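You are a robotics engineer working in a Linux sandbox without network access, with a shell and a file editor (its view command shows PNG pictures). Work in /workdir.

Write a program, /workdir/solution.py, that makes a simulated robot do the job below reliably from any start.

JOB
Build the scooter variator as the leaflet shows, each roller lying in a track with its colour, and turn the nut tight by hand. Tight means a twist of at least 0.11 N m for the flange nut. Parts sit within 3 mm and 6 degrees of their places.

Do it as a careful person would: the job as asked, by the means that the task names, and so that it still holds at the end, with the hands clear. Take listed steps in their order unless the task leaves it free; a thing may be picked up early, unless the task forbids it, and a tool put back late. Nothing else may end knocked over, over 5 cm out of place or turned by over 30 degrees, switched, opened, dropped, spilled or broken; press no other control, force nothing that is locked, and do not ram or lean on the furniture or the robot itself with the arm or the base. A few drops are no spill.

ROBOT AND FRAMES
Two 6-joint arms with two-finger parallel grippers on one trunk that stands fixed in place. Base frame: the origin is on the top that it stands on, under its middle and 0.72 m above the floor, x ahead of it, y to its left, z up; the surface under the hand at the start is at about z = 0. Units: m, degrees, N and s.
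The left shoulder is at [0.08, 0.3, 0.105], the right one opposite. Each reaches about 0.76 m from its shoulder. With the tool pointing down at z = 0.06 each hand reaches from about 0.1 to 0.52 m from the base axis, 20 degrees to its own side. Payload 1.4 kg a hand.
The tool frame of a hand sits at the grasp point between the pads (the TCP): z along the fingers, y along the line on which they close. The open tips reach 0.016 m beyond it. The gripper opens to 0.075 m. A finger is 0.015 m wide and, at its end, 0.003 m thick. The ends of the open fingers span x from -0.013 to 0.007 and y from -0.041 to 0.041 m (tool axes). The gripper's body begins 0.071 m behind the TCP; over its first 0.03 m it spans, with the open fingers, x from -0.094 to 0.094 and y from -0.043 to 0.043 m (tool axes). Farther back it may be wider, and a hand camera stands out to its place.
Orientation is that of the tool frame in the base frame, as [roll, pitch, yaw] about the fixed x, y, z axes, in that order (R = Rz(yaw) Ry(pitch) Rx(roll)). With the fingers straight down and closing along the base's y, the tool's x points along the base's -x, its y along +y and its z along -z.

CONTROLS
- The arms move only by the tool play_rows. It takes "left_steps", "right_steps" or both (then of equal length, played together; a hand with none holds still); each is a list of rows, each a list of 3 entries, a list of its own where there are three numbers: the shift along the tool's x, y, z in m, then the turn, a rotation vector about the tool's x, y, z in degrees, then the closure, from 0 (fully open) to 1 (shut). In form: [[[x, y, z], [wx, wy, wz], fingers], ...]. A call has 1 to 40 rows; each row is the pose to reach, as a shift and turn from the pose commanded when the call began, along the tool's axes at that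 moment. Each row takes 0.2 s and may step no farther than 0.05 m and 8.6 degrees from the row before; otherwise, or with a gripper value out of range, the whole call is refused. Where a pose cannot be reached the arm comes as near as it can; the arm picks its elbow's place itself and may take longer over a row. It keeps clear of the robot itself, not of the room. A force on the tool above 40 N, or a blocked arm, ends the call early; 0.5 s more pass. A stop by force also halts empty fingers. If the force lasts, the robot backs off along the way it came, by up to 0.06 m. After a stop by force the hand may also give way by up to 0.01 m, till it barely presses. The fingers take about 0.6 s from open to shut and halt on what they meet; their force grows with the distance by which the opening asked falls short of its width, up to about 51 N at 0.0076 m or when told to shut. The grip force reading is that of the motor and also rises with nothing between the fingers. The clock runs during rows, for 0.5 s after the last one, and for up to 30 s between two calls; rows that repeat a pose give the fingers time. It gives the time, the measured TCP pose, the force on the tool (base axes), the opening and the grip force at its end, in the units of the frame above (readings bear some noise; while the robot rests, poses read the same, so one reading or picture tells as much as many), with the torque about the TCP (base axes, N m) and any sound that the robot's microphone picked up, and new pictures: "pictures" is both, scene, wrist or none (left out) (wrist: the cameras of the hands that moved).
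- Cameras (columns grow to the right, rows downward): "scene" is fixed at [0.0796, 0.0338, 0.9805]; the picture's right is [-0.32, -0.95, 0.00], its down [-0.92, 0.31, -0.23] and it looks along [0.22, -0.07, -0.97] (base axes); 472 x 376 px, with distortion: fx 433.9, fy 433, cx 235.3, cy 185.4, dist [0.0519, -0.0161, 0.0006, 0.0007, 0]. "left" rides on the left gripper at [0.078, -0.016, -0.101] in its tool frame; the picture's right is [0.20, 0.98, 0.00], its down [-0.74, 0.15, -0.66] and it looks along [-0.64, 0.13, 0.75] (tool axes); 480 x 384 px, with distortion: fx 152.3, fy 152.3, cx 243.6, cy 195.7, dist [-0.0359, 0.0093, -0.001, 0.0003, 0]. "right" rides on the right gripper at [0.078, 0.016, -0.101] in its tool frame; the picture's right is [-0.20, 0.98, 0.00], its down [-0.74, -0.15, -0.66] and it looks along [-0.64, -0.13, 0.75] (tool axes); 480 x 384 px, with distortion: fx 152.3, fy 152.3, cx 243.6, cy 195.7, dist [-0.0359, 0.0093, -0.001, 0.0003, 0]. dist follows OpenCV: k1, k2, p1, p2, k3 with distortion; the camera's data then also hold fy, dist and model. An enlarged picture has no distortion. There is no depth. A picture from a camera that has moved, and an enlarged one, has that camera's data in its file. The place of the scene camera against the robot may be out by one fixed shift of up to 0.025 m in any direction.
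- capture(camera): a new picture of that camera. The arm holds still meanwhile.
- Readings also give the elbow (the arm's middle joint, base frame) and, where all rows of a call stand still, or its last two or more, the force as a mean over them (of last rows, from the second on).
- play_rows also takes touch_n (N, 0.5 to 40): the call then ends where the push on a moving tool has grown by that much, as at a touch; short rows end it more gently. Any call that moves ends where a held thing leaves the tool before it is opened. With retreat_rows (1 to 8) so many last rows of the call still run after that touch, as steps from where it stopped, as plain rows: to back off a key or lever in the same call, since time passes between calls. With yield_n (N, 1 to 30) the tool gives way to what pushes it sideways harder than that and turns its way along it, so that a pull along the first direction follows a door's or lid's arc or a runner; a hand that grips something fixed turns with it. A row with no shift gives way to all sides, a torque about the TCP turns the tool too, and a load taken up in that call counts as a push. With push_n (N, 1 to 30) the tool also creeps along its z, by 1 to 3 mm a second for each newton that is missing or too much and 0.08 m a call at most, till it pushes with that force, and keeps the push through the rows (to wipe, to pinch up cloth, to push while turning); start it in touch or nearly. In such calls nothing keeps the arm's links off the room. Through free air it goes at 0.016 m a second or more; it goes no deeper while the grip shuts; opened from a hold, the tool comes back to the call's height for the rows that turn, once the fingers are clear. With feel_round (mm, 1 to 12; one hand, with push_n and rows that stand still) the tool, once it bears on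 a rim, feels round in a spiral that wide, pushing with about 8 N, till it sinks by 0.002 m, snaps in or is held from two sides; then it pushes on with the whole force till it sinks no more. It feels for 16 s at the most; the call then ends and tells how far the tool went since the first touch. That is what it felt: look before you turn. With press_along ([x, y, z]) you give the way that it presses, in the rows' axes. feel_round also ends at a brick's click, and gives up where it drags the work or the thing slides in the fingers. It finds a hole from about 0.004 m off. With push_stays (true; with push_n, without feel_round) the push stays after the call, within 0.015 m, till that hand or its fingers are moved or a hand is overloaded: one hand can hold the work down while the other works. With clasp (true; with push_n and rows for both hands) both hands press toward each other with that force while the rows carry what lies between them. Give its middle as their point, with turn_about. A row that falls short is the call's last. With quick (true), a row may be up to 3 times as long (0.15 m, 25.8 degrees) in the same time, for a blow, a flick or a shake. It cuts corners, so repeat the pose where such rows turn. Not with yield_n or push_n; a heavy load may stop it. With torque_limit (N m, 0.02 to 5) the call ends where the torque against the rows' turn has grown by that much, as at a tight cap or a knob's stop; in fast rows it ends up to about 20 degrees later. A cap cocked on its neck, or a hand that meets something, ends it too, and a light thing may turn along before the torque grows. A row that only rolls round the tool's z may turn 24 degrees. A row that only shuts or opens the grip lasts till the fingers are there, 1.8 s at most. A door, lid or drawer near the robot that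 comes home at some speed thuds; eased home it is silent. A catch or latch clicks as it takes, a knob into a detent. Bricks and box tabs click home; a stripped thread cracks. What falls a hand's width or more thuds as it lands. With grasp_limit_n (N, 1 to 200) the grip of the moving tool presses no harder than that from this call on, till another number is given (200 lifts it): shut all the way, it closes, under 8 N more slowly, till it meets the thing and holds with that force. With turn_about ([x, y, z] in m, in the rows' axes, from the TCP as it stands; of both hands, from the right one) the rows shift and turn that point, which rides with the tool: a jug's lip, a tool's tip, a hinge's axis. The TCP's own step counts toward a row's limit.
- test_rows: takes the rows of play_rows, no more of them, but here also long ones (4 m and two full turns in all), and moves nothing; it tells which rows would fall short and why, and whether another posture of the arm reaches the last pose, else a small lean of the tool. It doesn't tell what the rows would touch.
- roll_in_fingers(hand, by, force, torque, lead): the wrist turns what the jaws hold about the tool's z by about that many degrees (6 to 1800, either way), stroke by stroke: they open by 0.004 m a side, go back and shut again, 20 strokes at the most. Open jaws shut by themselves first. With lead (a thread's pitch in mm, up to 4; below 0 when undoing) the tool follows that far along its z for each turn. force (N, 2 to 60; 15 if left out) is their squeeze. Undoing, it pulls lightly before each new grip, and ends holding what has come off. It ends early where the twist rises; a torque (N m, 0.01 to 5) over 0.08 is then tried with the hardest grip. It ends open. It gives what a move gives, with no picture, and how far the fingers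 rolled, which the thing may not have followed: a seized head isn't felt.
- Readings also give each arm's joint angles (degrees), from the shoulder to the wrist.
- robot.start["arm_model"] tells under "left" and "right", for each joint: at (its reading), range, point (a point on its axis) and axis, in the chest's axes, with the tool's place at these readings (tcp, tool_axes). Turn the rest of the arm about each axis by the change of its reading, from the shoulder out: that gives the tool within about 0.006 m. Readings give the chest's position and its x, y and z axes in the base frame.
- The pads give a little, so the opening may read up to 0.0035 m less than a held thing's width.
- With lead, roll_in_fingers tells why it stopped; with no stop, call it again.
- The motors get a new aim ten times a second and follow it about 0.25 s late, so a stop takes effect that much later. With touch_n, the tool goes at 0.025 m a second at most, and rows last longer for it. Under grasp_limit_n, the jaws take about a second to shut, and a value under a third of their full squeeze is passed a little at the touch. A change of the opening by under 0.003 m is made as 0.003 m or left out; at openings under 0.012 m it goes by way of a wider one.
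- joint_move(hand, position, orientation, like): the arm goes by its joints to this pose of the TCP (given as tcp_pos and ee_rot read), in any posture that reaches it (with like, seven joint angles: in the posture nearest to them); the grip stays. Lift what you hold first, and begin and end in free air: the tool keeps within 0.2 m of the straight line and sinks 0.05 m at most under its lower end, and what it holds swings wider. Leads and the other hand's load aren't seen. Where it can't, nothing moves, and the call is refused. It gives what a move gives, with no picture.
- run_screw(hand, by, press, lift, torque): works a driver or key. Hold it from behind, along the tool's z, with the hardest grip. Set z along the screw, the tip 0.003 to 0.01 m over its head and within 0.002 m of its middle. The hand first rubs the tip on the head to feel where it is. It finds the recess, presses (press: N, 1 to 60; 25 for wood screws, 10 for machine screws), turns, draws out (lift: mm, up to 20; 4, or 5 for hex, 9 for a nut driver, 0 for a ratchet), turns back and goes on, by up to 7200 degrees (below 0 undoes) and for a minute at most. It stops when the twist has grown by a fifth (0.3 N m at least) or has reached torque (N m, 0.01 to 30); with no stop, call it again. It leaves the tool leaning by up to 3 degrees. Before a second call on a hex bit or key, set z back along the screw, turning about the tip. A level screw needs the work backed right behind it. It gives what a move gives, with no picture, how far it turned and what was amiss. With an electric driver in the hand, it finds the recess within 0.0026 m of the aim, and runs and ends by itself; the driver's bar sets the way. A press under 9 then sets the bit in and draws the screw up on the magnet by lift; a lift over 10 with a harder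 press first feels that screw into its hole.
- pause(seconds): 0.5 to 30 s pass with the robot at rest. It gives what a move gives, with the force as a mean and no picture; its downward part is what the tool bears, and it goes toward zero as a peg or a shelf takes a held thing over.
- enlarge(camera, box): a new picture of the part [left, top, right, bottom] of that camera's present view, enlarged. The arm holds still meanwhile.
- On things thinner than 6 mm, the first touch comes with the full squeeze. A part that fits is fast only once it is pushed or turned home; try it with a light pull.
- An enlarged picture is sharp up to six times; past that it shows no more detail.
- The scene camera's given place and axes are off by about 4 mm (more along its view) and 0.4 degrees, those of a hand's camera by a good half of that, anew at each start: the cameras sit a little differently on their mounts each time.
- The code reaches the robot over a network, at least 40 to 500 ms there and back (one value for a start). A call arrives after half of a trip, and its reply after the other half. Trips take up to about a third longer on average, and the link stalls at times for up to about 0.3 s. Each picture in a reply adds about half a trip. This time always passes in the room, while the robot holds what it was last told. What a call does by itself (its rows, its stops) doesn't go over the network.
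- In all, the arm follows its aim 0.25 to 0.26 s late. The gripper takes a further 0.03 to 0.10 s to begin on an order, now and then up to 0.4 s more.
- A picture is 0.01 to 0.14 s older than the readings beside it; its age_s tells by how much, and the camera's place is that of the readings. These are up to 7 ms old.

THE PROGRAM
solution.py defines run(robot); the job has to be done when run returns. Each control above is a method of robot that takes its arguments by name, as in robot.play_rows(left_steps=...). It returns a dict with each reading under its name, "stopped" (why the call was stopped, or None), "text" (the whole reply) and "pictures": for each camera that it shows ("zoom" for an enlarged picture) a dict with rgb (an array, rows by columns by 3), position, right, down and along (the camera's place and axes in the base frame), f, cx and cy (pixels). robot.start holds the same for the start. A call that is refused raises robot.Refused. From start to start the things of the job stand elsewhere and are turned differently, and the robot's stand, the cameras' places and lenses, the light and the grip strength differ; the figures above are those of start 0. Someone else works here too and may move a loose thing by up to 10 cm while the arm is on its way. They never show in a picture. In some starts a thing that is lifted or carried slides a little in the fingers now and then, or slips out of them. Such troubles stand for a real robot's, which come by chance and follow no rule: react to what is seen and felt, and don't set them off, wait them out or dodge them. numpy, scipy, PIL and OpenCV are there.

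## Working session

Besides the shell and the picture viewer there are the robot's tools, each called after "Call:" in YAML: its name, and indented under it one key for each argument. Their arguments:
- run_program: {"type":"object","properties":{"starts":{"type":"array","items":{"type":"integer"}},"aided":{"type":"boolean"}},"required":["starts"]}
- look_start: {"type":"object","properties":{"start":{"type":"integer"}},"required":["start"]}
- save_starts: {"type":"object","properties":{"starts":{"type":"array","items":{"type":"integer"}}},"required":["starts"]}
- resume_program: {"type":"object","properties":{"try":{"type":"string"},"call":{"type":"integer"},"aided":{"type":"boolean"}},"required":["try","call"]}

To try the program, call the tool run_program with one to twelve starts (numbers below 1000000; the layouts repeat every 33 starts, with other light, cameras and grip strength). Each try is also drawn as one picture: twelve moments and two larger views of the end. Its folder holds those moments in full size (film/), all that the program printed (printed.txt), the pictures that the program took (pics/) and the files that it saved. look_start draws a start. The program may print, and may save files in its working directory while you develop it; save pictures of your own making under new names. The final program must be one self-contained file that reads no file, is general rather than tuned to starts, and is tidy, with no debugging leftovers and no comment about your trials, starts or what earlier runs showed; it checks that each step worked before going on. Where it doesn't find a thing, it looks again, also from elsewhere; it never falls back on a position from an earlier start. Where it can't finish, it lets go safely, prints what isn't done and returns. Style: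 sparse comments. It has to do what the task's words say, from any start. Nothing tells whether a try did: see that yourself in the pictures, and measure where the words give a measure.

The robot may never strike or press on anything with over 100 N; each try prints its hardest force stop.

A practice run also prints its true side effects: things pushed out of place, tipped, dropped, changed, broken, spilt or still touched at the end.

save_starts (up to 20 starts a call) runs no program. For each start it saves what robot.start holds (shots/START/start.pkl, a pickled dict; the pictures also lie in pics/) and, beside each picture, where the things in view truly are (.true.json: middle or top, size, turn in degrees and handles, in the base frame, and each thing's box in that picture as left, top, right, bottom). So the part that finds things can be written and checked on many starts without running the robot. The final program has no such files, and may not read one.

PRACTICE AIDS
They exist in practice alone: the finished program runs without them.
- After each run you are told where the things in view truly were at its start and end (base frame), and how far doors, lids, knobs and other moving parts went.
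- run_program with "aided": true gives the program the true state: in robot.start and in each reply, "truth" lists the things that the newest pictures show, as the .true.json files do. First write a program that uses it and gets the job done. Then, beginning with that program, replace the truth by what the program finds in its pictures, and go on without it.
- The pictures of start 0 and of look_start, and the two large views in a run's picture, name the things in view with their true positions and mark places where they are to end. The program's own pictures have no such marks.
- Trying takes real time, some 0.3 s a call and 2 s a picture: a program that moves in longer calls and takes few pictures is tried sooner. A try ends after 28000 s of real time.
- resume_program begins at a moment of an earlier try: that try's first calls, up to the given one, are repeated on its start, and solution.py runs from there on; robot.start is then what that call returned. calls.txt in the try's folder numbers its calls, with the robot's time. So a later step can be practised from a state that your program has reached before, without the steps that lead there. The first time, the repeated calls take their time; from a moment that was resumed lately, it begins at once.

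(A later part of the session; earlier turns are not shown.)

Call:
resume_program:
  try: "035_start408"
  call: 444

```text
start 408: the program ran to its end; ended at 522 s after 59 calls; force stops 0; side effects: va slide3 is still touched; picture: runs/038_start408/film.png
truly, at the start (base frame, m): long steel sleeve middle [0.41, 0.052, 0.019], turned 113.0 degrees; red roller middle [0.198, 0.151, 0.019], turned 157.0 degrees; red roller middle [0.176, 0.1, 0.019], turned 157.0 degrees; red roller middle [0.155, 0.05, 0.019], turned 157.0 degrees; green roller middle [0.415, 0.3, 0.019], turned -176.0 degrees; green roller middle [0.418, 0.245, 0.019], turned -176.0 degrees; green roller middle [0.422, 0.191, 0.019], turned -176.0 degrees; notched ramp plate middle [0.408, -0.154, 0.006], turned -75.0 degrees; white slide piece middle [0.258, -0.115, 0.009], turned -112.0 degrees; white slide piece middle [0.207, -0.196, 0.009], turned 104.0 degrees; white slide piece middle [0.298, -0.371, 0.009], turned -10.0 degrees; flange nut middle [0.17, -0.025, 0.006], turned -140.0 degrees; grooved roller strip middle [0.418, 0.245, 0.006], turned -86.0 degrees; leaflet middle [0.596, 0.057, 0.133], turned -88.0 degrees; grooved roller strip middle [0.176, 0.1, 0.006], turned -113.0 degrees; belt spray can middle [0.675, 0.5, 0.095], turned -65.0 degrees
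truly, at the end (base frame, m): long steel sleeve middle [0.295, 0.0, 0.043], turned 101.0 degrees; green roller middle [0.275, -0.012, 0.053], turned -151.0 degrees; green roller middle [0.295, 0.025, 0.053], turned -90.0 degrees; green roller middle [0.316, -0.012, 0.053], turned -32.0 degrees; notched ramp plate middle [0.295, 0.0, 0.068], turned 150.0 degrees; white slide piece middle [0.258, -0.115, 0.009], turned -112.0 degrees; white slide piece middle [0.207, -0.196, 0.009], turned 104.0 degrees; white slide piece middle [0.316, -0.037, 0.092], turned -60.0 degrees; short black spacer middle [0.145, -0.384, 0.004], turned -109.0 degrees; flange nut middle [0.17, -0.025, 0.006], turned -140.0 degrees; grooved roller strip middle [0.176, 0.1, 0.006], turned -113.0 degrees; leaflet middle [0.596, 0.057, 0.133], turned -88.0 degrees; grooved roller strip middle [0.418, 0.245, 0.006], turned -86.0 degrees
   [ 0.2  0.  12.6] [ 0.3 -0.9 14.2] F [ 1. -0.  0.] 41.7
   [ 0.1 -0.  10.2] [ 0.1 -0.6 11.7] F [-0. -1. -0.] 41.8
   [0.2 0.  8.4] [-0.1 -0.6  9.2] F [-0. -0.  0.] 42.3
   [-0.6  0.3  7.5] [-0.1 -0.6  6.7] F [-0.  1.  0.] 41.8
   [-0.2 -0.2  6.2] [-0.2 -0.6  5.4] F [ 0. -1. -0.] 42.3
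   [-0.5  0.3  1.9] [ 0.2 -0.9  4.6] F [0. 1. 2.] 42.0
   [-0.3  0.5 -1. ] [-0.1 -0.1 -0.4] F [-1.  1.  2.] 42.9
   [-0.4  0.4 -1.1] [-0.3  0.2 -3.8] F [0. 1. 4.] 42.8
   [-0.4  0.4 -1.3] [-0.2  0.3 -5.3] F [0. 1. 4.] 42.5
   [-0.5  0.5 -1.3] [-0.3  0.3 -6.8] F [0. 2. 6.] 42.1
   [-0.6  0.4 -1.4] [-0.3  0.3 -8.3] F [1. 3. 6.] 41.9
   [ 0.2  0.6 -1.6] [-0.4  0.3 -9.8] F [0. 2. 7.] 42.0
   [-1.2  0.2 -1.5] [ -0.4   0.3 -11.3] F [1. 4. 8.] 42.6
   [-1.4  0.2 -1.5] [  0.1   0.4 -12.8] F [1. 2. 8.] 42.0
   [-1.5  0.2 -1.6] [ -0.8   0.2 -14.3] F [1. 3. 8.] 42.1
   [-1.6  0.2 -1.7] [ -1.    0.1 -15.8] F [2. 2. 9.] 42.4
   [-1.7  0.1 -1.8] [ -1.1   0.1 -17.3] F [ 1.  2. 10.] 42.1
   [-1.8  0.3 -1.9] [ -1.1   0.1 -18.8] F [2. 0. 8.] 42.4
[-0.9  0.6 -0.7  1.4  0.7 -0.2] [-0.3  0.5 -1.8  1.5  1.1 -0.3]
   [ 0.1  0.6 13.1] [ 0.6 -0.8 13.1] F [-1.  3.  2.] 42.5
   [-0.6 -0.2  9.5] [ 0.8 -0.6 10.6] F [ 1. -3. -1.] 42.3
   [-0.5  0.2  8.3] [ 0.8 -1.   8.1] F [ 0.  0. -0.] 42.2
   [-0.3  0.2  7. ] [ 1.2 -0.8  6. ] F [0. 0. 1.] 42.7
   [-0.4  0.5  5.7] [ 1.6 -1.   4.7] F [-0. -1.  1.] 42.2
   [-2.   0.4  0.9] [ 1.8 -1.1  3.9] F [-0.  1.  1.] 42.2
   [-1.8  0.4 -0.7] [-0.3  0.4 -1.1] F [ 0. -1.  1.] 42.1
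   [-1.8  0.4 -1. ] [-1.4  0.3 -3.8] F [0. 0. 4.] 42.9
   [-2.   0.3 -1.1] [-1.3  0.3 -5.4] F [1. 1. 3.] 42.4
   [-2.   0.3 -1.2] [-1.3  0.3 -6.9] F [0. 2. 4.] 42.2
   [-1.8  0.4 -1.3] [-1.4  0.2 -8.4] F [0. 2. 5.] 41.8
   [-1.8  0.4 -1.4] [-1.4  0.2 -9.9] F [0. 2. 6.] 42.4
   [-1.8  0.4 -1.5] [ -1.3   0.3 -11.4] F [-0.  3.  7.] 42.3
   [-1.9  0.4 -1.5] [ -1.3   0.3 -12.9] F [1. 3. 9.] 41.9
   [-2.   0.3 -1.7] [ -1.3   0.3 -14.4] F [ 0.  2. 10.] 42.2
   [-2.   0.4 -1.7] [ -1.3   0.3 -15.9] F [1. 3. 9.] 42.4
   [-2.   0.2 -1.6] [ -1.4   0.2 -17.4] F [0. 2. 9.] 42.1
   [-2.1  0.2 -1.8] [ -1.4   0.2 -18.9] F [ 2. -1.  9.] 41.9
[-0.9  0.6 -0.9  1.2  1.  -0.2] [-0.3  0.5 -2.1  1.2  1.3 -0.3]
```

```bash
cd /workdir && for f in $(grep -l 'slipped\|left the tool' runs/*/log.txt); do echo "== $f"; grep -v '^fit\|^ident\|^CHECK\|^load\|^table\|^low ' $f | grep -B3 -A3 'SETBACK.*\(slipped\|left the tool\)' | cut -c1-215; done; ls runs | grep -c start
```

```text
== runs/019_start2/log.txt
plan sleeve 1.6 right lean 0.0 relay False
pick sleeve right short -0.3 [0.23 0.46 0.26 0.04 0.25 0.01]
CALL 95 play_rows stopped in row 3 (right hand): the held thing left the tool; the commanded pose is now the measured one | clock: 135.8 left_tcp_pos: [0.1509, 0.4564, 0.2053] left_ee_rot: [180.0, 20.1, -120.2] left
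SETBACK the sleeve slipped
Traceback (most recent call last):
  File "solution.py", line 1675, in run
    try: _run(_Robot(robot))
== runs/020_start8/log.txt
pick sleeve left short -0.0 [0.99 0.61 0.03 0.18 0.12 0.03]
SETBACK the sleeve can't be made out in the fingers call 81 tip [420.64 102.67  58.34] fixture [302.86  54.66]
CALL 82 play_rows stopped in row 1 (left hand): the held thing left the tool; the commanded pose is now the measured one | clock: 153.0 left_tcp_pos: [0.417, 0.0981, 0.0785] left_ee_rot: [179.5, 0.5, -101.9] left_wr
SETBACK the sleeve slipped call 83 tip [420.54 101.98  63.12] fixture [302.86  54.66]
plan sleeve 8.5 left lean 40.0 tilt 90.0 RELAY [0.44 0.22] 10.0 40.0
   moved [-0.    0.21  2.17 -0.19 -0.   -0.  ] contrast 0.83 tilt 90.0 [420.   143.43  10.54]
   moved [ 0.   -0.53 -0.18 -0.03 -0.   -0.  ] contrast 0.85 tilt 90.0 [420.42 143.79  10.54]
== runs/028_start23/log.txt
entered nut -0.3 [ 0.02  0.17 -1.28] [ 0.27  0.33 -2.32]
lowered nut 2.7 [ 0.17 -0.39  0.29] [ 0.08 -0.2  19.64]
CALL 771 play_rows stopped in row 2 (right hand): the held thing left the tool; the commanded pose is now the measured one | clock: 1034.9 left_tcp_pos: [0.1501, 0.4559, 0.205] left_ee_rot: [179.9, 20.1, -120.2] lef
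SETBACK the right arm was stopped in row 2 (right hand): the held thing left the tool; the commanded pose is now the measured one call 772 tip [ 281.81 -100.45  106.54] fixture [ 282.59 -101.17]
seated nut 0.41 79 [-0.33 -0.63  0.73 -5.85  3.25  0.68] [-0.33 -0.63 88.23] tilt 6.7
seated nut 0.5 100 [-0.49  0.19  1.83  0.34 -0.85 -0.32] [-0.49  0.19 89.33] tilt 0.9
seated nut 0.44 27 [ 0.47 -0.06 -9.26 -4.05 -0.1  50.31] [ 0.47 -0.06 78.24] tilt 3.9
== runs/035_start404/log.txt
   moved [-0.21 -0.18 -0.   -0.    0.   -0.02] contrast 0.69 tilt 0.0 [420.29 102.68  19.6 ]
pick sleeve left short -0.4 [0.44 0.25 0.36 0.07 0.14 0.2 ]
CALL 88 play_rows stopped in row 6 (left hand): the held thing left the tool; the commanded pose is now the measured one | clock: 138.5 left_tcp_pos: [0.3597, 0.067, 0.1359] left_ee_rot: [-178.9, -0.3, -109.4] left_
SETBACK the sleeve slipped call 89 tip [363.    72.08 119.62] fixture [302.4   55.99]
plan sleeve 10.9 left lean 30.0 tilt 90.0 RELAY [0.44 0.33] 20.0 40.0
   moved [ 0.   -1.19  2.64 -0.28 -0.    0.  ] contrast 0.92 tilt 90.0 [431.94  92.85  10.54]
   moved [ 0.   -0.9  -0.37 -0.22 -0.   -0.  ] contrast 0.73 tilt 90.0 [432.37  93.64  10.54]
92
```

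```bash
cd /workdir && ls && wc -l src/* && cat src/00_head.py src/25_kinds.py
```

```text
dev
exp
mk.sh
mkr.sh
old
pics
runs
shots
solution.py
src
start0
view
  102 src/00_head.py
   77 src/10_shape.py
   20 src/12_solid.py
  165 src/15_models.py
  157 src/20_vision.py
  113 src/25_kinds.py
   99 src/30_kinematics.py
   71 src/33_eye.py
  153 src/35_arm.py
  163 src/40_room.py
  319 src/50_survey.py
  190 src/60_handle.py
  331 src/70_job.py
 1960 total
"""Builds a scooter variator: sleeve, rollers, ramp plate, slide pieces, spacer and nut."""
from contextlib import suppress

import cv2
import numpy as np
from scipy.spatial import ConvexHull
from scipy.spatial.transform import Rotation

MM = 1e-3
DEG = np.pi / 180
X, Y, Z = np.eye(3)


class Trouble(Exception):
    """The job can't go on; the message says why."""


class Setback(Trouble):
    """A step did not work and may be tried again."""


# ---------------------------------------------------------------- rigid motion

def pose(rot=np.eye(3), at=(0, 0, 0)):
    T = np.zeros(np.broadcast_shapes(np.shape(rot)[:-2], np.shape(at)[:-1]) + (4, 4))
    T[..., :3, :3], T[..., :3, 3], T[..., 3, 3] = rot, at, 1
    return T


def shift(x=0.0, y=0.0, z=0.0):
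    return pose(at=(x, y, z))


def rotation(vector):
    return cv2.Rodrigues(np.array(vector, float))[0]


def turn(axis, degrees):
    K, a = skew(axis), np.asarray(degrees, float)[..., None, None] * DEG
    return pose(np.eye(3) + np.sin(a) * K + (1 - np.cos(a)) * K @ K)


def rotvec(rot):
    return Rotation.from_matrix(rot[:3, :3]).as_rotvec()


def inverse(T):
    return np.linalg.inv(T)


def apply(T, points):
    """Takes one pose with any points, or a stack of poses with a list of points."""
    moved = np.asarray(points) @ np.swapaxes(T[..., :3, :3], -1, -2)
    return moved + (T[:3, 3] if T.ndim == 2 else T[..., None, :3, 3])


def motion(step):
    return pose(rotation(step[3:]), step[:3])


def between(A, B):
    """The step, in A's axes, that leads from A to B."""
    D = inverse(A) @ B
    return np.r_[D[:3, 3], rotvec(D)]


def skew(v):
    return np.array([[0, -v[2], v[1]], [v[2], 0, -v[0]], [-v[1], v[0], 0]])


def adjoint(T):
    """Carries a small step from the frame T to the frame that T is given in."""
    R = T[:3, :3]
    return np.block([[R, skew(T[:3, 3]) @ R], [np.zeros((3, 3)), R]])


def norm(v):
    return np.linalg.norm(v, axis=-1)


def unit(v):
    return v / np.maximum(norm(v), 1e-12)[..., None]


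def heading(v):
    return np.arctan2(v[..., 1], v[..., 0]) / DEG


def wrap(degrees, period=360):
    return (degrees + period / 2) % period - period / 2


def spread(mm, degrees):
    """A covariance of a pose from its standard deviations."""
    return np.diag(np.r_[np.ones(3) * mm * MM, np.ones(3) * degrees * DEG] ** 2)


def rigid(columns):
    U, _, V = np.linalg.svd(np.array(columns, float).T)
    return U @ V




# ---------------------------------------------------------------- the parts

TIP = np.array([1.2, 0, 16]) * MM
DOWN = turn(Y, 180)
PITCHES = np.arange(-40, 41, 10.0)


def flat(poses):
    return np.reshape(poses, (-1, 4, 4))


def spins(step, axis=Z, period=360):
    return turn(axis, np.arange(0, period, step))


def upright(z0, z1, radius=0.0, half=(0, 0)):
    return Solid(pose(), z0, z1, radius, half)


class Grip:
    """Tool poses in a part's frame at which the pads hold it across a width, given in mm."""

    def __init__(self, width, holds):
        self.width, self.holds = width * MM, flat(holds)


def from_above(width, floor, step):
    """Grasps on a part's axis, with the lowest corner of the fingertips at a height of floor mm."""
    heights = (floor + 5.3 * np.abs(np.sin(PITCHES * DEG))) * MM
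    holds = [spins(step) @ shift(z=z) @ DOWN @ turn(Y, pitch) @ shift(*-TIP) for z, pitch in zip(heights, PITCHES)]
    return Grip(width, holds)


def from_around(width, height, frames):
    """Grasps from all sides that close along the y of one of the frames."""
    approaches = flat(flat(frames)[:, None] @ spins(10, Y))
    return Grip(width, shift(z=height * MM) @ approaches[:, None] @ spins(180) @ shift(*2 * MM * Z - TIP))


class Kind:
    """A sort of part. Its frame has z up as it lies in the variator. Sizes are given in mm.

    Its first grip serves to fit it, the others to turn it over. It looks the same after each of its symmetries.
    Its lies are the ways it can rest on a top: a tilt, and the period in which its look repeats with the yaw.
    Coming down to its seat, it may first touch at mouth above it, and it is let go at drop above it."""

    def __init__(self, name, shape, solids, grips, symmetries, lies, mouth, drop=0.0, axis=0 * Z, ups=(Z,)):
        self.name, self.shape, self.solids, self.grips, self.symmetries = name, shape, solids, grips, flat(symmetries)
        self.mouth, self.drop, self.axis, self.ups = mouth * MM, drop * MM, axis, np.array(ups)
        self.rise = max(self.mouth - self.drop + 0.01, 0.02)
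        self.middle = (shape.points.max(0) + shape.points.min(0)) / 2 * Z
        self.radius = norm(shape.points - self.middle).max()
        self.lies = [self.standing(spins(10, Z, period or 1) @ tilt) for tilt, period in lies]

    def standing(self, T):
        """The poses, shifted so that the part touches z = 0 with its middle over the origin."""
        lowest = np.minimum(apply(T, self.shape.points)[..., 2].min(-1), T[..., 2, 3])
        return pose(at=-apply(T, self.middle[None])[..., 0, :] * [1, 1, 0] - lowest[..., None] * Z) @ T

    def tilt(self, T):
        """Degrees by which the part is off lying as it has to."""
        return np.arccos((T[..., 2, :3] @ self.ups.T).max(-1).clip(-1, 1)) / DEG


def roller(colour):
    by_faces = Grip(14, spins(180)[:, None] @ DOWN @ turn(Y, PITCHES) @ shift(*2 * MM * Z - TIP))
    grips = [by_faces, from_around(18, 0, spins(15, Y, 180) @ turn(Z, 90))]
    return Kind(colour + " roller", roller_shape(), [Solid(turn(X, 90), -7, 7, 9)], grips,
                spins(180)[:, None] @ turn(Y, np.arange(-80, 81, 10)), [(pose(), 180), (turn(X, 90), 0)],
                8.5, 3.5, Y, spins(5, Y)[:, :3, 2])


def ring(name, inner, outer, height, bevel, floor, mouth, drop):
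    grips = [from_above(2 * outer, floor, 15), from_around(2 * outer, height / 2, spins(15, Z, 180))]
    return Kind(name, ring_shape(inner, outer, height, bevel), [upright(0, height, outer)], grips, spins(15),
                [(pose(), 0), (turn(Y, 90), 180)], mouth, drop, Z, (Z, -Z))


SLEEVE = ring("sleeve", 7.18, 10.55, 39.2, 0.9, 28, 72, 4)
RED, GREEN = roller("red"), roller("green")
PLATE = Kind("ramp plate", plate_shape(), [upright(0, 3.4, 51), upright(0, 11, 14)], [from_above(28, 5, 15)],
             spins(120), [(pose(), 120)], 33)
PIECE = Kind("slide piece", piece_shape(), [upright(0, 17, half=(7, 9))],
             [from_above(18, 9.5, 180), from_around(18, 9.5, pose()), from_around(14, 9.5, turn(Z, 90))], pose(),
             [(tilt, 360) for tilt in (*spins(90, Y), turn(X, 90), turn(X, -90))], 12.5)
SPACER = ring("spacer", 7.18, 12.98, 8, 0.35, 2, 22, 0)
NUT = Kind("nut", nut_shape(), [upright(0, 2.4, 12), upright(0, 12, 9)],
           [from_above(17, 5.4, 60), from_around(24, 1.5, spins(15, Z, 180))], spins(60),
           [(pose(), 60), (turn(X, 111), 360), (DOWN, 60)], 7.6)
STOCK = {SLEEVE: 1, RED: 3, GREEN: 3, PLATE: 1, PIECE: 3, SPACER: 1, NUT: 1}
ROLLERS = RED, GREEN
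GROOVE = 10.2 * MM
FIXTURE = fixture_shape()

TRACK_SEATS = turn(Z, TRACKS) @ shift(25 * MM, 0, 53 * MM)
SEATS = {SLEEVE: [shift(z=22.8 * MM)], PLATE: [turn(Z, FINS[0]) @ shift(z=62 * MM)], SPACER: [shift(z=73 * MM)],
         PIECE: turn(Z, FINS) @ shift(42.1 * MM, 0, 57.7 * MM), NUT: [shift(z=87.5 * MM)]}


class Part:
    def __init__(self, kind, T):
        self.kind, self.pose = kind, T

    def middle(self):
        return apply(self.pose, self.kind.middle)

    def heights(self):
        return apply(self.pose, self.kind.shape.points)[:, 2]

    def solids(self):
        return [solid.moved(self.pose) for solid in self.kind.solids]
```

```bash
cd /workdir && cat src/50_survey.py src/60_handle.py
```

```text
# ---------------------------------------------------------------- finding things

CELL = 0.002
CHART_HEIGHT = 0.008
GRID = np.insert(np.mgrid[-0.16:0.8:CELL, -0.86:0.8:CELL].transpose(1, 2, 0), 2, CHART_HEIGHT, -1)


def tint(rgb):
    logs = np.log(rgb + 6)
    return np.stack([logs[..., 0] - logs[..., 1], logs[..., 2] - logs[..., 1]], -1)


def redness(rgb):
    return np.clip((tint(rgb)[..., 0] - 0.55) / 0.3, 0, 1)


def greenness(rgb):
    return np.clip((-tint(rgb).max(-1) - 0.22) / 0.2, 0, 1)


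def brassiness(rgb):
    return np.clip((-tint(rgb)[..., 1] - 0.25) / 0.2, 0, 1) * (1 - greenness(rgb)) * (1 - redness(rgb))


def blurred(image, sigma):
    return cv2.GaussianBlur(image.astype(np.float32), (0, 0), sigma / CELL)


class Chart:
    """A picture laid flat on the table, with how unlike the table each cell is."""

    def __init__(self, picture, camera):
        self.eye = camera[:3, 3]
        seen, steep = apply(inverse(camera), GRID), unit(self.eye - GRID)[..., 2] > 0.3
        self.valid = picture.inside(picture.project(seen)) & (seen[..., 2] > 0.03) & steep
        self.rgb = picture.colours(seen)
        tints, level = tint(self.rgb), np.log(self.rgb.mean(-1) + 6)
        middle = self.valid & (GRID[..., 0] > 0) & (GRID[..., 0] < 0.5) & (np.abs(GRID[..., 1]) < 0.6)
        coloured = tints[middle & (norm(tints) > 0.15)]
        counts = cv2.blur(np.histogram2d(*coloured.T, 60, [(-1.5, 1.5)] * 2)[0], (3, 3))
        usual = np.array(np.unravel_index(counts.argmax(), counts.shape)) / 20 - 1.475
        odd = np.clip((norm(tints - usual) / max(norm(usual), 0.3) - 0.35) / 0.35, 0, 1)
        table = self.valid * (1 - odd)
        darker = blurred(level * table, 0.02) / (blurred(table, 0.02) + 1e-6) - level
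        self.odd = np.maximum(odd, np.clip((darker - 0.25) / 0.3, 0, 1))

    def spots(self, image, size, least):
        """Places where a blob of about that radius stands out, the clearest first."""
        near, far = (blurred(image * self.valid, k * size) / (blurred(self.valid, k * size) + 1e-6) for k in (0.6, 1.6))
        response = (near - far) * self.valid
        peaks = (response > least) & (response >= cv2.dilate(response, np.ones((2 * int(size / CELL) + 1,) * 2)))
        return GRID[peaks][np.argsort(-response[peaks])]

    def table_around(self, spot, radius):
        """The share of a circle round the spot that shows bare table."""
        return 1 - np.nan_to_num(self.at(self.odd, spot + polygon(radius, 16, 0)), nan=0.5).mean()

    def at(self, image, points):
        """Values where the camera sees these points; NaN where it doesn't."""
        points = self.eye + (points - self.eye) * (CHART_HEIGHT - self.eye[2]) / (points[..., 2:] - self.eye[2])
        cells = np.round((points - GRID[0, 0]) / CELL).astype(int)
        i, j = (cells[..., k].clip(0, GRID.shape[k] - 1) for k in (0, 1))
        return np.where(self.valid[i, j], image[i, j], np.nan)


class Survey:
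    """Finds the fixture, the leaflet and the loose parts, and keeps the calibration up to date."""

    def __init__(self, robot):
        self.calibration = Calibration()
        self.arms = [Arm(robot, side, self.calibration) for side in ("left", "right")]
        self.scene = SceneCamera(robot, self.calibration)
        self.slot = self.calibration.enrol(np.array([0.05, 0.05, 0.3]))
        self.room, self.first_fixture, self.charts, self.wide = Room(self.arms), None, [], []
        self.dots, self.bare, self.absent = np.zeros(len(TRACKS)), np.zeros(GRID.shape[:2], bool), []
        self.active, self.goal, self.scene_placed = self.arms[0], pose(), False

    def fixture(self, state=None):
        x, y, yaw = (self.calibration.state if state is None else state)[self.slot]
        return self.first_fixture @ shift(x, y) @ turn(Z, yaw / DEG)

    def hidden(self, eye, points):
        """Which points lie behind something that is known, but for loose parts."""
        start = eye.camera()[:3, 3]
        rays = points[:, None] + np.linspace(0, 1, 150)[:, None] ** 2 * (start - points[:, None])
        solids = self.room.robot(eye) + self.room.things(loose=False)
        return np.min([s.distance(rays).min(1) for s in solids], 0) < 0.002

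    def learn_fixture(self, eye, fit):
        self.calibration.learn(lambda state: inverse(eye.camera(state)) @ self.fixture(state), fit, eye.NOISE)
        self.room.fixture = self.fixture()

    def built_blockers(self, seen, but=None):
        return [(part.kind.shape, seen @ part.pose, 0.7 * MM) for part in self.room.built if part.kind is not but]

    def find_fixture(self, eye):
        chart = Chart(eye.capture(), eye.camera())
        spots = chart.spots(chart.odd, 0.07, 0.2)
        spots = np.array([eye.onto(spot, 0.025) for spot in spots if 0.1 < spot[0] < 0.6]).reshape(-1, 3)
        for spot in spots[~self.hidden(eye, spots)][:4]:
            picture = eye.zoom(spot, 0.13)
            fit = eye.locate(picture, FIXTURE, [shift(*spot[:2]) @ spins(5)], 0.04, tries=6)
            if fit and fit.share > 0.5 and fit.count > 300:
                self.first_fixture = fit.place
                self.learn_fixture(eye, fit)
                return True
        return False

    def find_leaflet(self):
        """Sets the leaflet's lower edge and sides where paper meets table in all charts."""
        def rim(inset):
            up = turn(Y, LEAFLET_LEAN)[:3, 2]
            front = [y * Y + inset * (up if inset > 0 else X) for y in np.linspace(-0.2, 0.2, 14)]
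            sides = [side * (0.21 - inset) * Y + s * up for side in (-1, 1) for s in np.linspace(0.01, 0.2, 7)]
            return np.array(front + sides)

        def scores(places, inset):
            T = pose(at=places * [1, 1, 0]) @ turn(Z, places[:, 2])
            paper, table = apply(T, rim(inset)), apply(T, rim(-inset))
            return sum(np.nansum(chart.at(chart.odd, paper) - chart.at(chart.odd, table), 1) for chart in self.charts)

        best = np.array([0.52, 0, 0])
        coarse, fine = [(0.18, 0.012), (0.6, 0.012), (30, 3)], [(0.016, 0.002), (0.03, 0.003), (4, 1)]
        for inset, spans in (0.014, coarse), (0.005, fine):
            places = best + np.stack(np.meshgrid(*[np.arange(-a, a + b / 2, b) for a, b in spans]), -1).reshape(-1, 3)
            total = scores(places, inset)
            best = places[total > total.max() - 0.5]
            best = best[norm((best - best[0]) * [1, 1, 0]) < 0.03].mean(0)
        if total.max() > 10:
            self.room.leaflet = shift(*best[:2]) @ turn(Z, best[2])

    def missing(self):
        known = [part.kind for part in self.room.loose + self.room.built]
        return [kind for kind, count in STOCK.items() if known.count(kind) < count]

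    @staticmethod
    def lying_at(eye, spot, kind, levels, tipped=True):
        """A part's poses in each of its lies, on tops of these heights, on the line of sight through a spot."""
        return [shift(*eye.onto(spot, level + apply(lie[0], kind.middle)[2])[:2], level) @ lie
                for level in levels for lie in kind.lies[:None if tipped else 1]]

    def identify(self, eye, picture, spot, kinds, levels, tipped=True):
        """The part that shows best at a spot, or None."""
        best = 0, None
        for kind in kinds:
            lies = self.lying_at(eye, spot, kind, levels, tipped)
            fit = eye.locate(picture, kind.shape, lies, 0.008 + kind.radius / 2)
            if fit and fit.share > 0.5: dbg('ident', eye.name, kind.name, '%.2f' % fit.share, 'contrast %.2f' % picture.contrast(kind.shape, fit.pose), 'tilt', kind.tilt(fit.place).round(), apply(fit.place, kind.middle) * 1e3)
            if fit and fit.merit > best[0]:
                strict = 0.1 * (kind.tilt(fit.place) > 45)
                contrast = picture.contrast(kind.shape, fit.pose) + max(0, fit.share - 0.8)
                if fit.share > 0.56 + strict and contrast > (0.6 if kind is SLEEVE else 0.74) + strict:
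                    best = fit.merit, Part(kind, fit.place)
        return best[1]

    def book(self, part):
        """Notes a part that was missing, unless a closer look has found none there."""
        rivals = self.room.loose + [other for other in self.absent if other.kind is part.kind]
        if part.kind in self.missing() and all(norm(part.middle() - other.middle()) > 0.011 for other in rivals):
            self.room.loose.append(part)
            if part.kind in ROLLERS and abs(part.heights().min() - GROOVE) < 1 * MM:
                self.room.strips.append(Solid(part.pose, -19, -6.5, half=(22, 30)))

    def forget(self, part):
        """Strikes a part and what lies close to it off the books, to be looked for anew."""
        self.absent.append(part)
        self.room.loose = [other for other in self.room.loose if norm(other.middle() - part.middle()) > 0.08]
        self.room.strips = [strip for strip in self.room.strips if strip.distance(part.middle()) > 0.06]

    def find_parts(self, eye, chart, tipped):
        for image, size, kinds in [(redness(chart.rgb), 0.01, [RED]), (greenness(chart.rgb), 0.01, [GREEN]),
                                   (brassiness(chart.rgb), 0.045, [PLATE]),
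                                   (chart.odd, 0.01, [SLEEVE, PIECE, SPACER, NUT])]:
            spots, misses = chart.spots(image, size, 0.255), 0
            distances = np.min([norm((spots - arm.base[:3, 3])[:, :2]) for arm in self.arms], 0)
            spots = spots[(distances < 0.62) & (spots[:, 0] > -0.04)]
            for spot in spots[~self.hidden(eye, spots)]:
                wanted = [kind for kind in kinds if kind in self.missing()]
                if not wanted or misses >= 6:
                    break
                known = [s for part in self.room.loose for s in part.solids()] + self.room.strips * (len(kinds) > 1)
                ray = np.array([eye.onto(spot, z) for z in np.arange(0.002, 0.04, 0.004)])
                if any(s.distance(ray).min() < 0.004 for s in known) or chart.table_around(spot, size + 0.035) < 0.3:
                    continue
                clear = chart.table_around(spot, size + 0.008) > 0.4
                level = GROOVE if kinds[0] in ROLLERS and not clear else 0
                picture = eye.zoom(spot, kinds[0].radius + 0.022)
                part = self.identify(eye, picture, spot, wanted, [level], tipped and (clear or level))
                misses += part is None
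                if part:
                    self.book(part)

    def travel(self, arm, q):
        for other in self.arms:
            if other is not arm:
                self.park(other)
        self.active, self.goal = arm, arm.linkage().tool(q)
        arm.follow(self.room.route(arm, q))

    def reached(self, arm, q):
        """Travels if it can, and tells whether it did."""
        with suppress(Setback):
            self.travel(arm, q)
            return True
        return False

    def park(self, arm):
        if np.abs(arm.aim - arm.rest).max() > 1:
            arm.follow(self.room.route(arm, arm.rest))
            arm.anchor()

    def overview(self):
        for arm in self.arms:
            self.park(arm)
        return self.scene

    def lookouts(self):
        """Brings the hand cameras to one place after another from which they overlook the table."""
        for swings in (-45, 0, -85, 55), (-20, -65, 25):
            for arm in self.arms[::-1]:
                for swing in swings:
                    if self.reached(arm, np.r_[swing * arm.outward, LOOKOUT, 0, 0]):
                        yield arm

    def sight_fixture(self, eye, picture):
        """The fixture's pose as this picture shows it, or None."""
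        T, covariance = self.calibration.expect(lambda state: inverse(eye.camera(state)) @ self.fixture(state))
        carry = adjoint(inverse(T))
        covariance = 4 * (covariance + carry @ eye.NOISE @ carry.T)
        blockers, reach = eye.blockers(), 1.5 * np.sqrt(np.trace(covariance[:3, :3]))
        for _, start, _ in search(picture, FIXTURE, [T], reach, blockers + self.built_blockers(T)):
            fit = Fit([picture], FIXTURE, start, T, covariance, blockers + self.built_blockers(start), reach=7)
            if fit.share > 0.5 and fit.count > 40:
                self.learn_fixture(eye, fit)
                if not self.room.built:
                    rgb = picture.colours(apply(fit.pose @ turn(Z, TRACKS), [[44 * MM, 0, 51 * MM]])[:, 0])
                    self.dots += redness(rgb) - greenness(rgb)
                return eye.camera() @ fit.pose
        return None

    def viewpoints(self, arm, target, distances, down):
        """Postures on the near side from which the camera has the target that far down its picture."""
        linkage = arm.linkage()
        turns = spins(20)[:, None, None] @ DOWN @ turn(Y, [-30, -15, 0, 15])[:, None] @ turn(X, [-20, 0, 20])
        sight = apply(linkage.mount, unit(np.array([0, down, 1])) * np.array(distances)[:, None])
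        q = linkage.joints((shift(*target) @ turns.reshape(-1, 1, 4, 4) @ pose(at=-sight)).reshape(-1, 4, 4))
        q = q[leeway(q) > 6]
        tools = linkage.tool(q)
        q = q[(tools[:, 0, 3] < target[0] + 0.02) & (tools[:, 2, 3] > 0.09)]
        return q[self.room.gaps(arm, q, OPEN, parked=True).min(0) > 0.035] if len(q) else q

    def calibrate(self, arm):
        """Looks at the fixture from postures that differ as much as they can."""
        middle = apply(self.fixture(), 0.03 * Z)
        swing = np.clip(heading(middle - arm.base[:3, 3]), -85, 85)
        taken, seen = [np.r_[swing, LOOKOUT, 0, 0]], 0
        for _ in range(7):
            if self.reached(arm, taken[-1]):
                seen += self.sight_fixture(arm, arm.zoom(middle, 0.13 if len(taken) == 1 else 0.1)) is not None
                if len(taken) == 1:
                    self.wide.append((arm.capture(), arm, arm.q))
            q = self.viewpoints(arm, middle, [0.17, 0.22, 0.3, 0.38], 0.3)
            if not len(q):
                break
            taken.append(q[norm((q[:, None] - taken) * [1, 1, 1, 1, 1, 0.5]).min(1).argmax()])
        return seen

    def begin(self):
        for arm in self.arms:
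            arm.anchor()
            arm.follow([self.room.raised(arm, arm.q, 0.02), np.r_[arm.q[0], LOOKOUT, 0, 0]])
            for swing in 0, -25, 25, -50:
                arm.follow([np.r_[swing * arm.outward, LOOKOUT, 0, 0]])
                if arm.measure_fingers():
                    break
            else:
                raise Trouble(f"the {arm.name} camera doesn't show its fingers")
        self.scene_placed = self.find_fixture(self.overview())
        if not (self.scene_placed or any(self.find_fixture(eye) for eye in self.lookouts())):
            raise Trouble("the fixture was not found")
        if not sum(self.calibrate(arm) for arm in self.arms):
            raise Trouble("the hand cameras don't see the fixture")
        self.charts = [Chart(picture, arm.linkage().tool(q) @ arm.linkage().mount) for picture, arm, q in self.wide]
        self.find_leaflet()
        self.scene_placed = self.scene_placed or any(self.place_scene() for _ in self.lookouts())
        self.look_over(tipped=False)
        self.look_further(tipped=False)

    def place_scene(self):
        """Learns where the scene camera is, unless the fixture is hidden from it."""
        middle = apply(self.fixture(), 0.03 * Z)
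        if self.hidden(self.scene, middle[None])[0]:
            return False
        return self.sight_fixture(self.scene, self.scene.zoom(middle, 0.13)) is not None

    def look_over(self, tipped=True):
        if self.scene_placed:
            self.look_round(self.overview(), tipped)

    def look_round(self, eye, tipped=True):
        """Forgets the parts whose places show bare table, and looks for all that are missing."""
        chart = Chart(eye.capture(), eye.camera())
        bare = chart.valid & (chart.odd < 0.3)
        if eye is self.scene:
            self.bare = np.where(chart.valid, bare, self.bare)
            self.room.loose = [part for part in self.room.loose if chart.table_around(part.middle(), 0.008) < 0.9]
        else:
            self.bare |= bare
        if self.room.leaflet is None:
            self.charts.append(chart)
            self.find_leaflet()
        self.find_parts(eye, chart, tipped)

    def look_further(self, tipped=True):
        eyes = self.lookouts()
        while self.missing() and (eye := next(eyes, None)):
            self.look_round(eye, tipped)


# ---------------------------------------------------------------- handling

LIFT, BACK = 0.012, 0.025
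PLAY = 0.011
PINCH = shift(*TIP - 0.004 * Z)


class Way:
    """Which arm takes which part and how; with a stop, the part is put down there and not fitted."""

    def __init__(self, cost, arm, part, width, hold, stop=None):
        self.cost, self.arm, self.part, self.width, self.hold, self.stop = cost, arm, part, width, hold, stop


def hover(tool):
    return shift(z=LIFT) @ tool @ shift(z=-BACK)


def cheapest(ways):
    return min(ways, key=lambda way: way.cost)


class Handler(Survey):
    """Takes parts up, keeps track of how they sit in the fingers and lets them go."""

    def table_costs(self, arm, tools, width, part):
        return self.room.costs(arm, tools, width + PLAY, LIFT, BACK, part)

    def sight_part(self, arm, part):
        """Looks at a loose part from close by and corrects its pose. Tells whether it lies as was thought."""
        kind, spot = part.kind, part.middle()
        picture, reach = arm.zoom(spot, kind.radius + 0.02), 0.008 + kind.radius / 2
        near = shift(*spot) @ turn(Z, [0] if kind.axis[2] else [-8, 0, 8]) @ shift(*-spot) @ part.pose
        lies = self.lying_at(arm, spot, kind, [0, GROOVE] if kind in ROLLERS else [0])
        fits = []
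        for groups, free, credit in ([near], False, 1), (lies, False, 0.85), ([near] + lies, True, 0.7):
            if not free or all(fit.share < 0.72 for _, fit in fits):
                fit = arm.locate(picture, kind.shape, groups, reach, free=free)
                fits += [(credit * fit.merit, fit)] if fit and fit.share > 0.55 else []
        dbg('table', kind.name, *['%.2f/%d' % (f.share, m) for m, f in fits])
        if not fits:
            self.room.loose.remove(part)
            self.absent.append(part)
            raise Setback(f"the {kind.name} is not where it was")
        fit = max(fits, key=lambda f: f[0])[1]
        dbg('   moved', mmdeg(between(part.pose, fit.place)), 'contrast %.2f' % picture.contrast(kind.shape, fit.pose), 'tilt', kind.tilt(fit.place).round(), apply(fit.place, kind.middle) * 1e3)
        step, part.pose = between(part.pose, fit.place), fit.place
        self.room.strips = [strip for strip in self.room.strips if strip.distance(part.middle()) > 0]
        return norm(step[3:]) < 25 * DEG

    def pick(self, way):
        """Lifts the part; gives False if it turns out to call for another grasp."""
        arm, part, hold, kind = way.arm, way.part, way.hold, way.part.kind
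        arm.grip(way.width + PLAY)
        self.travel(arm, arm.linkage().joints(hover(part.pose @ hold)))
        for _ in range(2):
            if not self.sight_part(arm, part):
                return False
            tool = part.pose @ hold
            if np.isinf(self.table_costs(arm, tool[None], way.width, part)[0]):
                return False
            above = shift(z=part.heights().max() + 0.005 - apply(tool, TIP)[2]) @ tool
            arm.glide(above)
        arm.settle(above, TIP, 1 * MM)
        short = arm.lower(tool, TIP, 4 * MM)
        dbg('pick', kind.name, arm.name, 'short %.1f' % (short * 1e3), mmdeg(between(tool, arm.tool())))
        if short > 3 * MM:
            raise Setback(f"the fingers don't get down to the {kind.name}")
        arm.width = way.width
        arm.grip(way.width - 0.009)
        arm.play([arm.aim] * 2)
        if abs(arm.opening - way.width + 0.001) > 0.003:
            dbg('opening', arm.opening)
            raise Setback(f"the fingers missed the {kind.name}")
        self.room.loose.remove(part)
        arm.grasped = inverse(hold @ motion(between(tool, arm.tool()) * [1, 0, 1, 0, 1, 0]))
        arm.load, arm.depth_bias = Part(kind, arm.grasped), None
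        self.sight_load(arm)
        on_shaft = norm((part.middle() - self.fixture()[:3, 3])[:2]) < 0.008
        tool = shift(z=on_shaft * max(0, SHAFT_TOP - part.heights().min())) @ tool
        arm.glide(shift(z=LIFT) @ tool, hover(tool))
        self.sight_load(arm)
        return True

    def fit_load(self, arm, covariance):
        """The fit of the held part in a new picture; None where the fixture hides too much of it."""
        kind, tool = arm.load.kind, inverse(arm.linkage().mount)
        picture = arm.zoom(apply(arm.tool() @ arm.load.pose, kind.middle), kind.radius + 0.008)
        blockers, expected = arm.blockers()[:1], tool @ arm.load.pose
        whole = len(picture.outline(kind.shape, expected, blockers)[0])
        blockers.append((FIXTURE, inverse(arm.camera()) @ self.fixture(), 1 * MM))
        if len(picture.outline(kind.shape, expected, blockers)[0]) < 0.7 * whole:
            dbg('load hidden')
            return None
        starts = tool @ PINCH @ turn(Y, np.arange(-24, 25, 6)) @ inverse(PINCH) @ arm.load.pose
        starts = [expected] + [T for _, T, _ in search(picture, kind.shape, starts, 0.008, blockers)[:2]]
        fits = [Fit([picture], kind.shape, T, expected, covariance, blockers, 8) for T in starts]
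        fit = max(fits, key=lambda f: f.merit + 5 * (f is fits[0]))
        if fit.share < 0.45:
            raise Setback(f"the {kind.name} can't be made out in the fingers")
        return fit

    def sight_load(self, arm):
        """Measures how the part sits in the fingers, and whether it has slid since it was first seen there."""
        kind, mount = arm.load.kind, arm.linkage().mount
        carry = adjoint(inverse(arm.grasped) @ PINCH)
        spin = spread(0, [0, 0, 4 * (kind in (SLEEVE, PLATE, SPACER))])
        tight = carry @ spread([1, 0.2, 0.8], [0.3, 1.5, 0.3]) @ carry.T + spin
        slack = carry @ spread([4, 0.2, 4], [0.3, 12, 0.3]) @ carry.T + spin
        fit = self.fit_load(arm, slack)
        if fit is None:
            return
        dbg('load', kind.name, round(fit.share, 2), fit.count, 'raw', mmdeg(between(PINCH, mount @ fit.pose @ inverse(arm.grasped) @ PINCH)), 'w %.1f' % (arm.opening * 1e3))
        prior = inverse(mount) @ arm.grasped
        sight = unit(apply(prior, kind.middle))
        if arm.depth_bias is None:
            held = fit.fused(prior, tight, kind.radius)
            if fit.share > 0.7:
                arm.grasped = mount @ held
                arm.depth_bias = np.clip(apply(fit.pose - held, kind.middle) @ sight, -2.5 * MM, 2.5 * MM)
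        else:
            fit.pose = shift(*-arm.depth_bias * sight) @ fit.pose
            held = fit.fused(prior, slack, kind.radius)
            if norm(np.cross(apply(held - prior, kind.shape.points), sight)).mean() > 1 * MM:
                dbg('SLID', kind.name, mmdeg(between(PINCH, mount @ held @ inverse(arm.grasped) @ PINCH)))
                arm.grasped = mount @ held
            else:
                held = fit.fused(prior, tight, kind.radius)
        arm.load.pose = mount @ held

    def release(self, arm, rise):
        tool = arm.tool()
        arm.glide(tool)
        arm.load = None
        arm.grip(arm.width + 0.005)
        arm.glide(shift(z=rise) @ tool)

    def free_spots(self, part):
        """Places of bare table, well clear of everything, the nearest to the part's way first."""
        size = 2 * int((part.kind.radius + 0.012) / CELL) + 1
        wide = cv2.erode(self.bare.astype(np.uint8), cv2.getStructuringElement(cv2.MORPH_ELLIPSE, (size, size)))
        spots = GRID[::15, ::15][wide[::15, ::15] > 0]
        solids = self.room.robot(parked=True) + self.room.things(skip=part)
        gaps = np.min([solid.distance(spots) for solid in solids], 0)
        spots = spots[(gaps > part.kind.radius + 0.025) & (spots[:, 0] > 0.1)] * [1, 1, 0]
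        way = norm(spots - part.middle()) + 1.2 * norm(spots - self.fixture()[:3, 3])
        return spots[np.argsort(way)][:60:3]

    def stops(self, arm, part, width, holds, costs):
        """Ways to put a part down as nearly upright as one of these grasps allows."""
        kind, spots = part.kind, self.free_spots(part)
        turned = DOWN @ turn(Y, PITCHES)[:, None] @ inverse(holds)
        costs = costs + kind.tilt(turned) / 4
        ways = []
        for i, j in enumerate(costs.argmin(1)):
            if len(spots) and costs[i, j] < costs.min() + 5:
                places = flat(pose(at=spots)[:, None] @ spins(30) @ kind.standing(turned[i, j]))
                totals = costs[i, j] + self.table_costs(arm, places @ holds[j], width, part)
                totals += 3 * norm(places[:, :3, 3] - part.middle())
                ways += [Way(cost, arm, part, width, holds[j], place) for cost, place in zip(totals, places)]
        return [way for way in ways if np.isfinite(way.cost)]

    def set_down(self, arm, place):
        kind, tool = arm.load.kind, place @ inverse(arm.load.pose)
        self.travel(arm, arm.linkage().joints(hover(tool)))
        with suppress(Setback):
            self.sight_load(arm)
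        tool = shift(z=-Part(kind, tool @ arm.load.pose).heights().min()) @ tool
        arm.glide(shift(z=0.008) @ tool)
        if arm.lower(shift(z=-0.005) @ tool, TIP, lag=9 * MM) > 9 * MM:
            raise Setback(f"the {kind.name} doesn't get down to the table")
        spot = apply(arm.tool() @ arm.load.pose, kind.middle)
        self.release(arm, LIFT + BACK)
        part = self.identify(arm, arm.zoom(spot, kind.radius + 0.025), spot, [kind], [0])
        if part is None:
            raise Setback(f"the {kind.name} did not stay where it was put")
        self.room.loose.append(part)

    def let_go(self, arm):
        """Puts down whatever the hand holds, and opens it."""
        if arm.load:
            part = Part(arm.load.kind, arm.tool() @ arm.load.pose)
            ways = self.stops(arm, part, arm.width, inverse(arm.load.pose)[None], 0)
            if not ways:
                raise Setback(f"there is no place to put the {part.kind.name} down")
            self.set_down(arm, cheapest(ways).stop)
        elif OPEN * (1 - arm.closure) < arm.width:
            arm.grip(max(arm.opening, arm.width) + 0.006)
```

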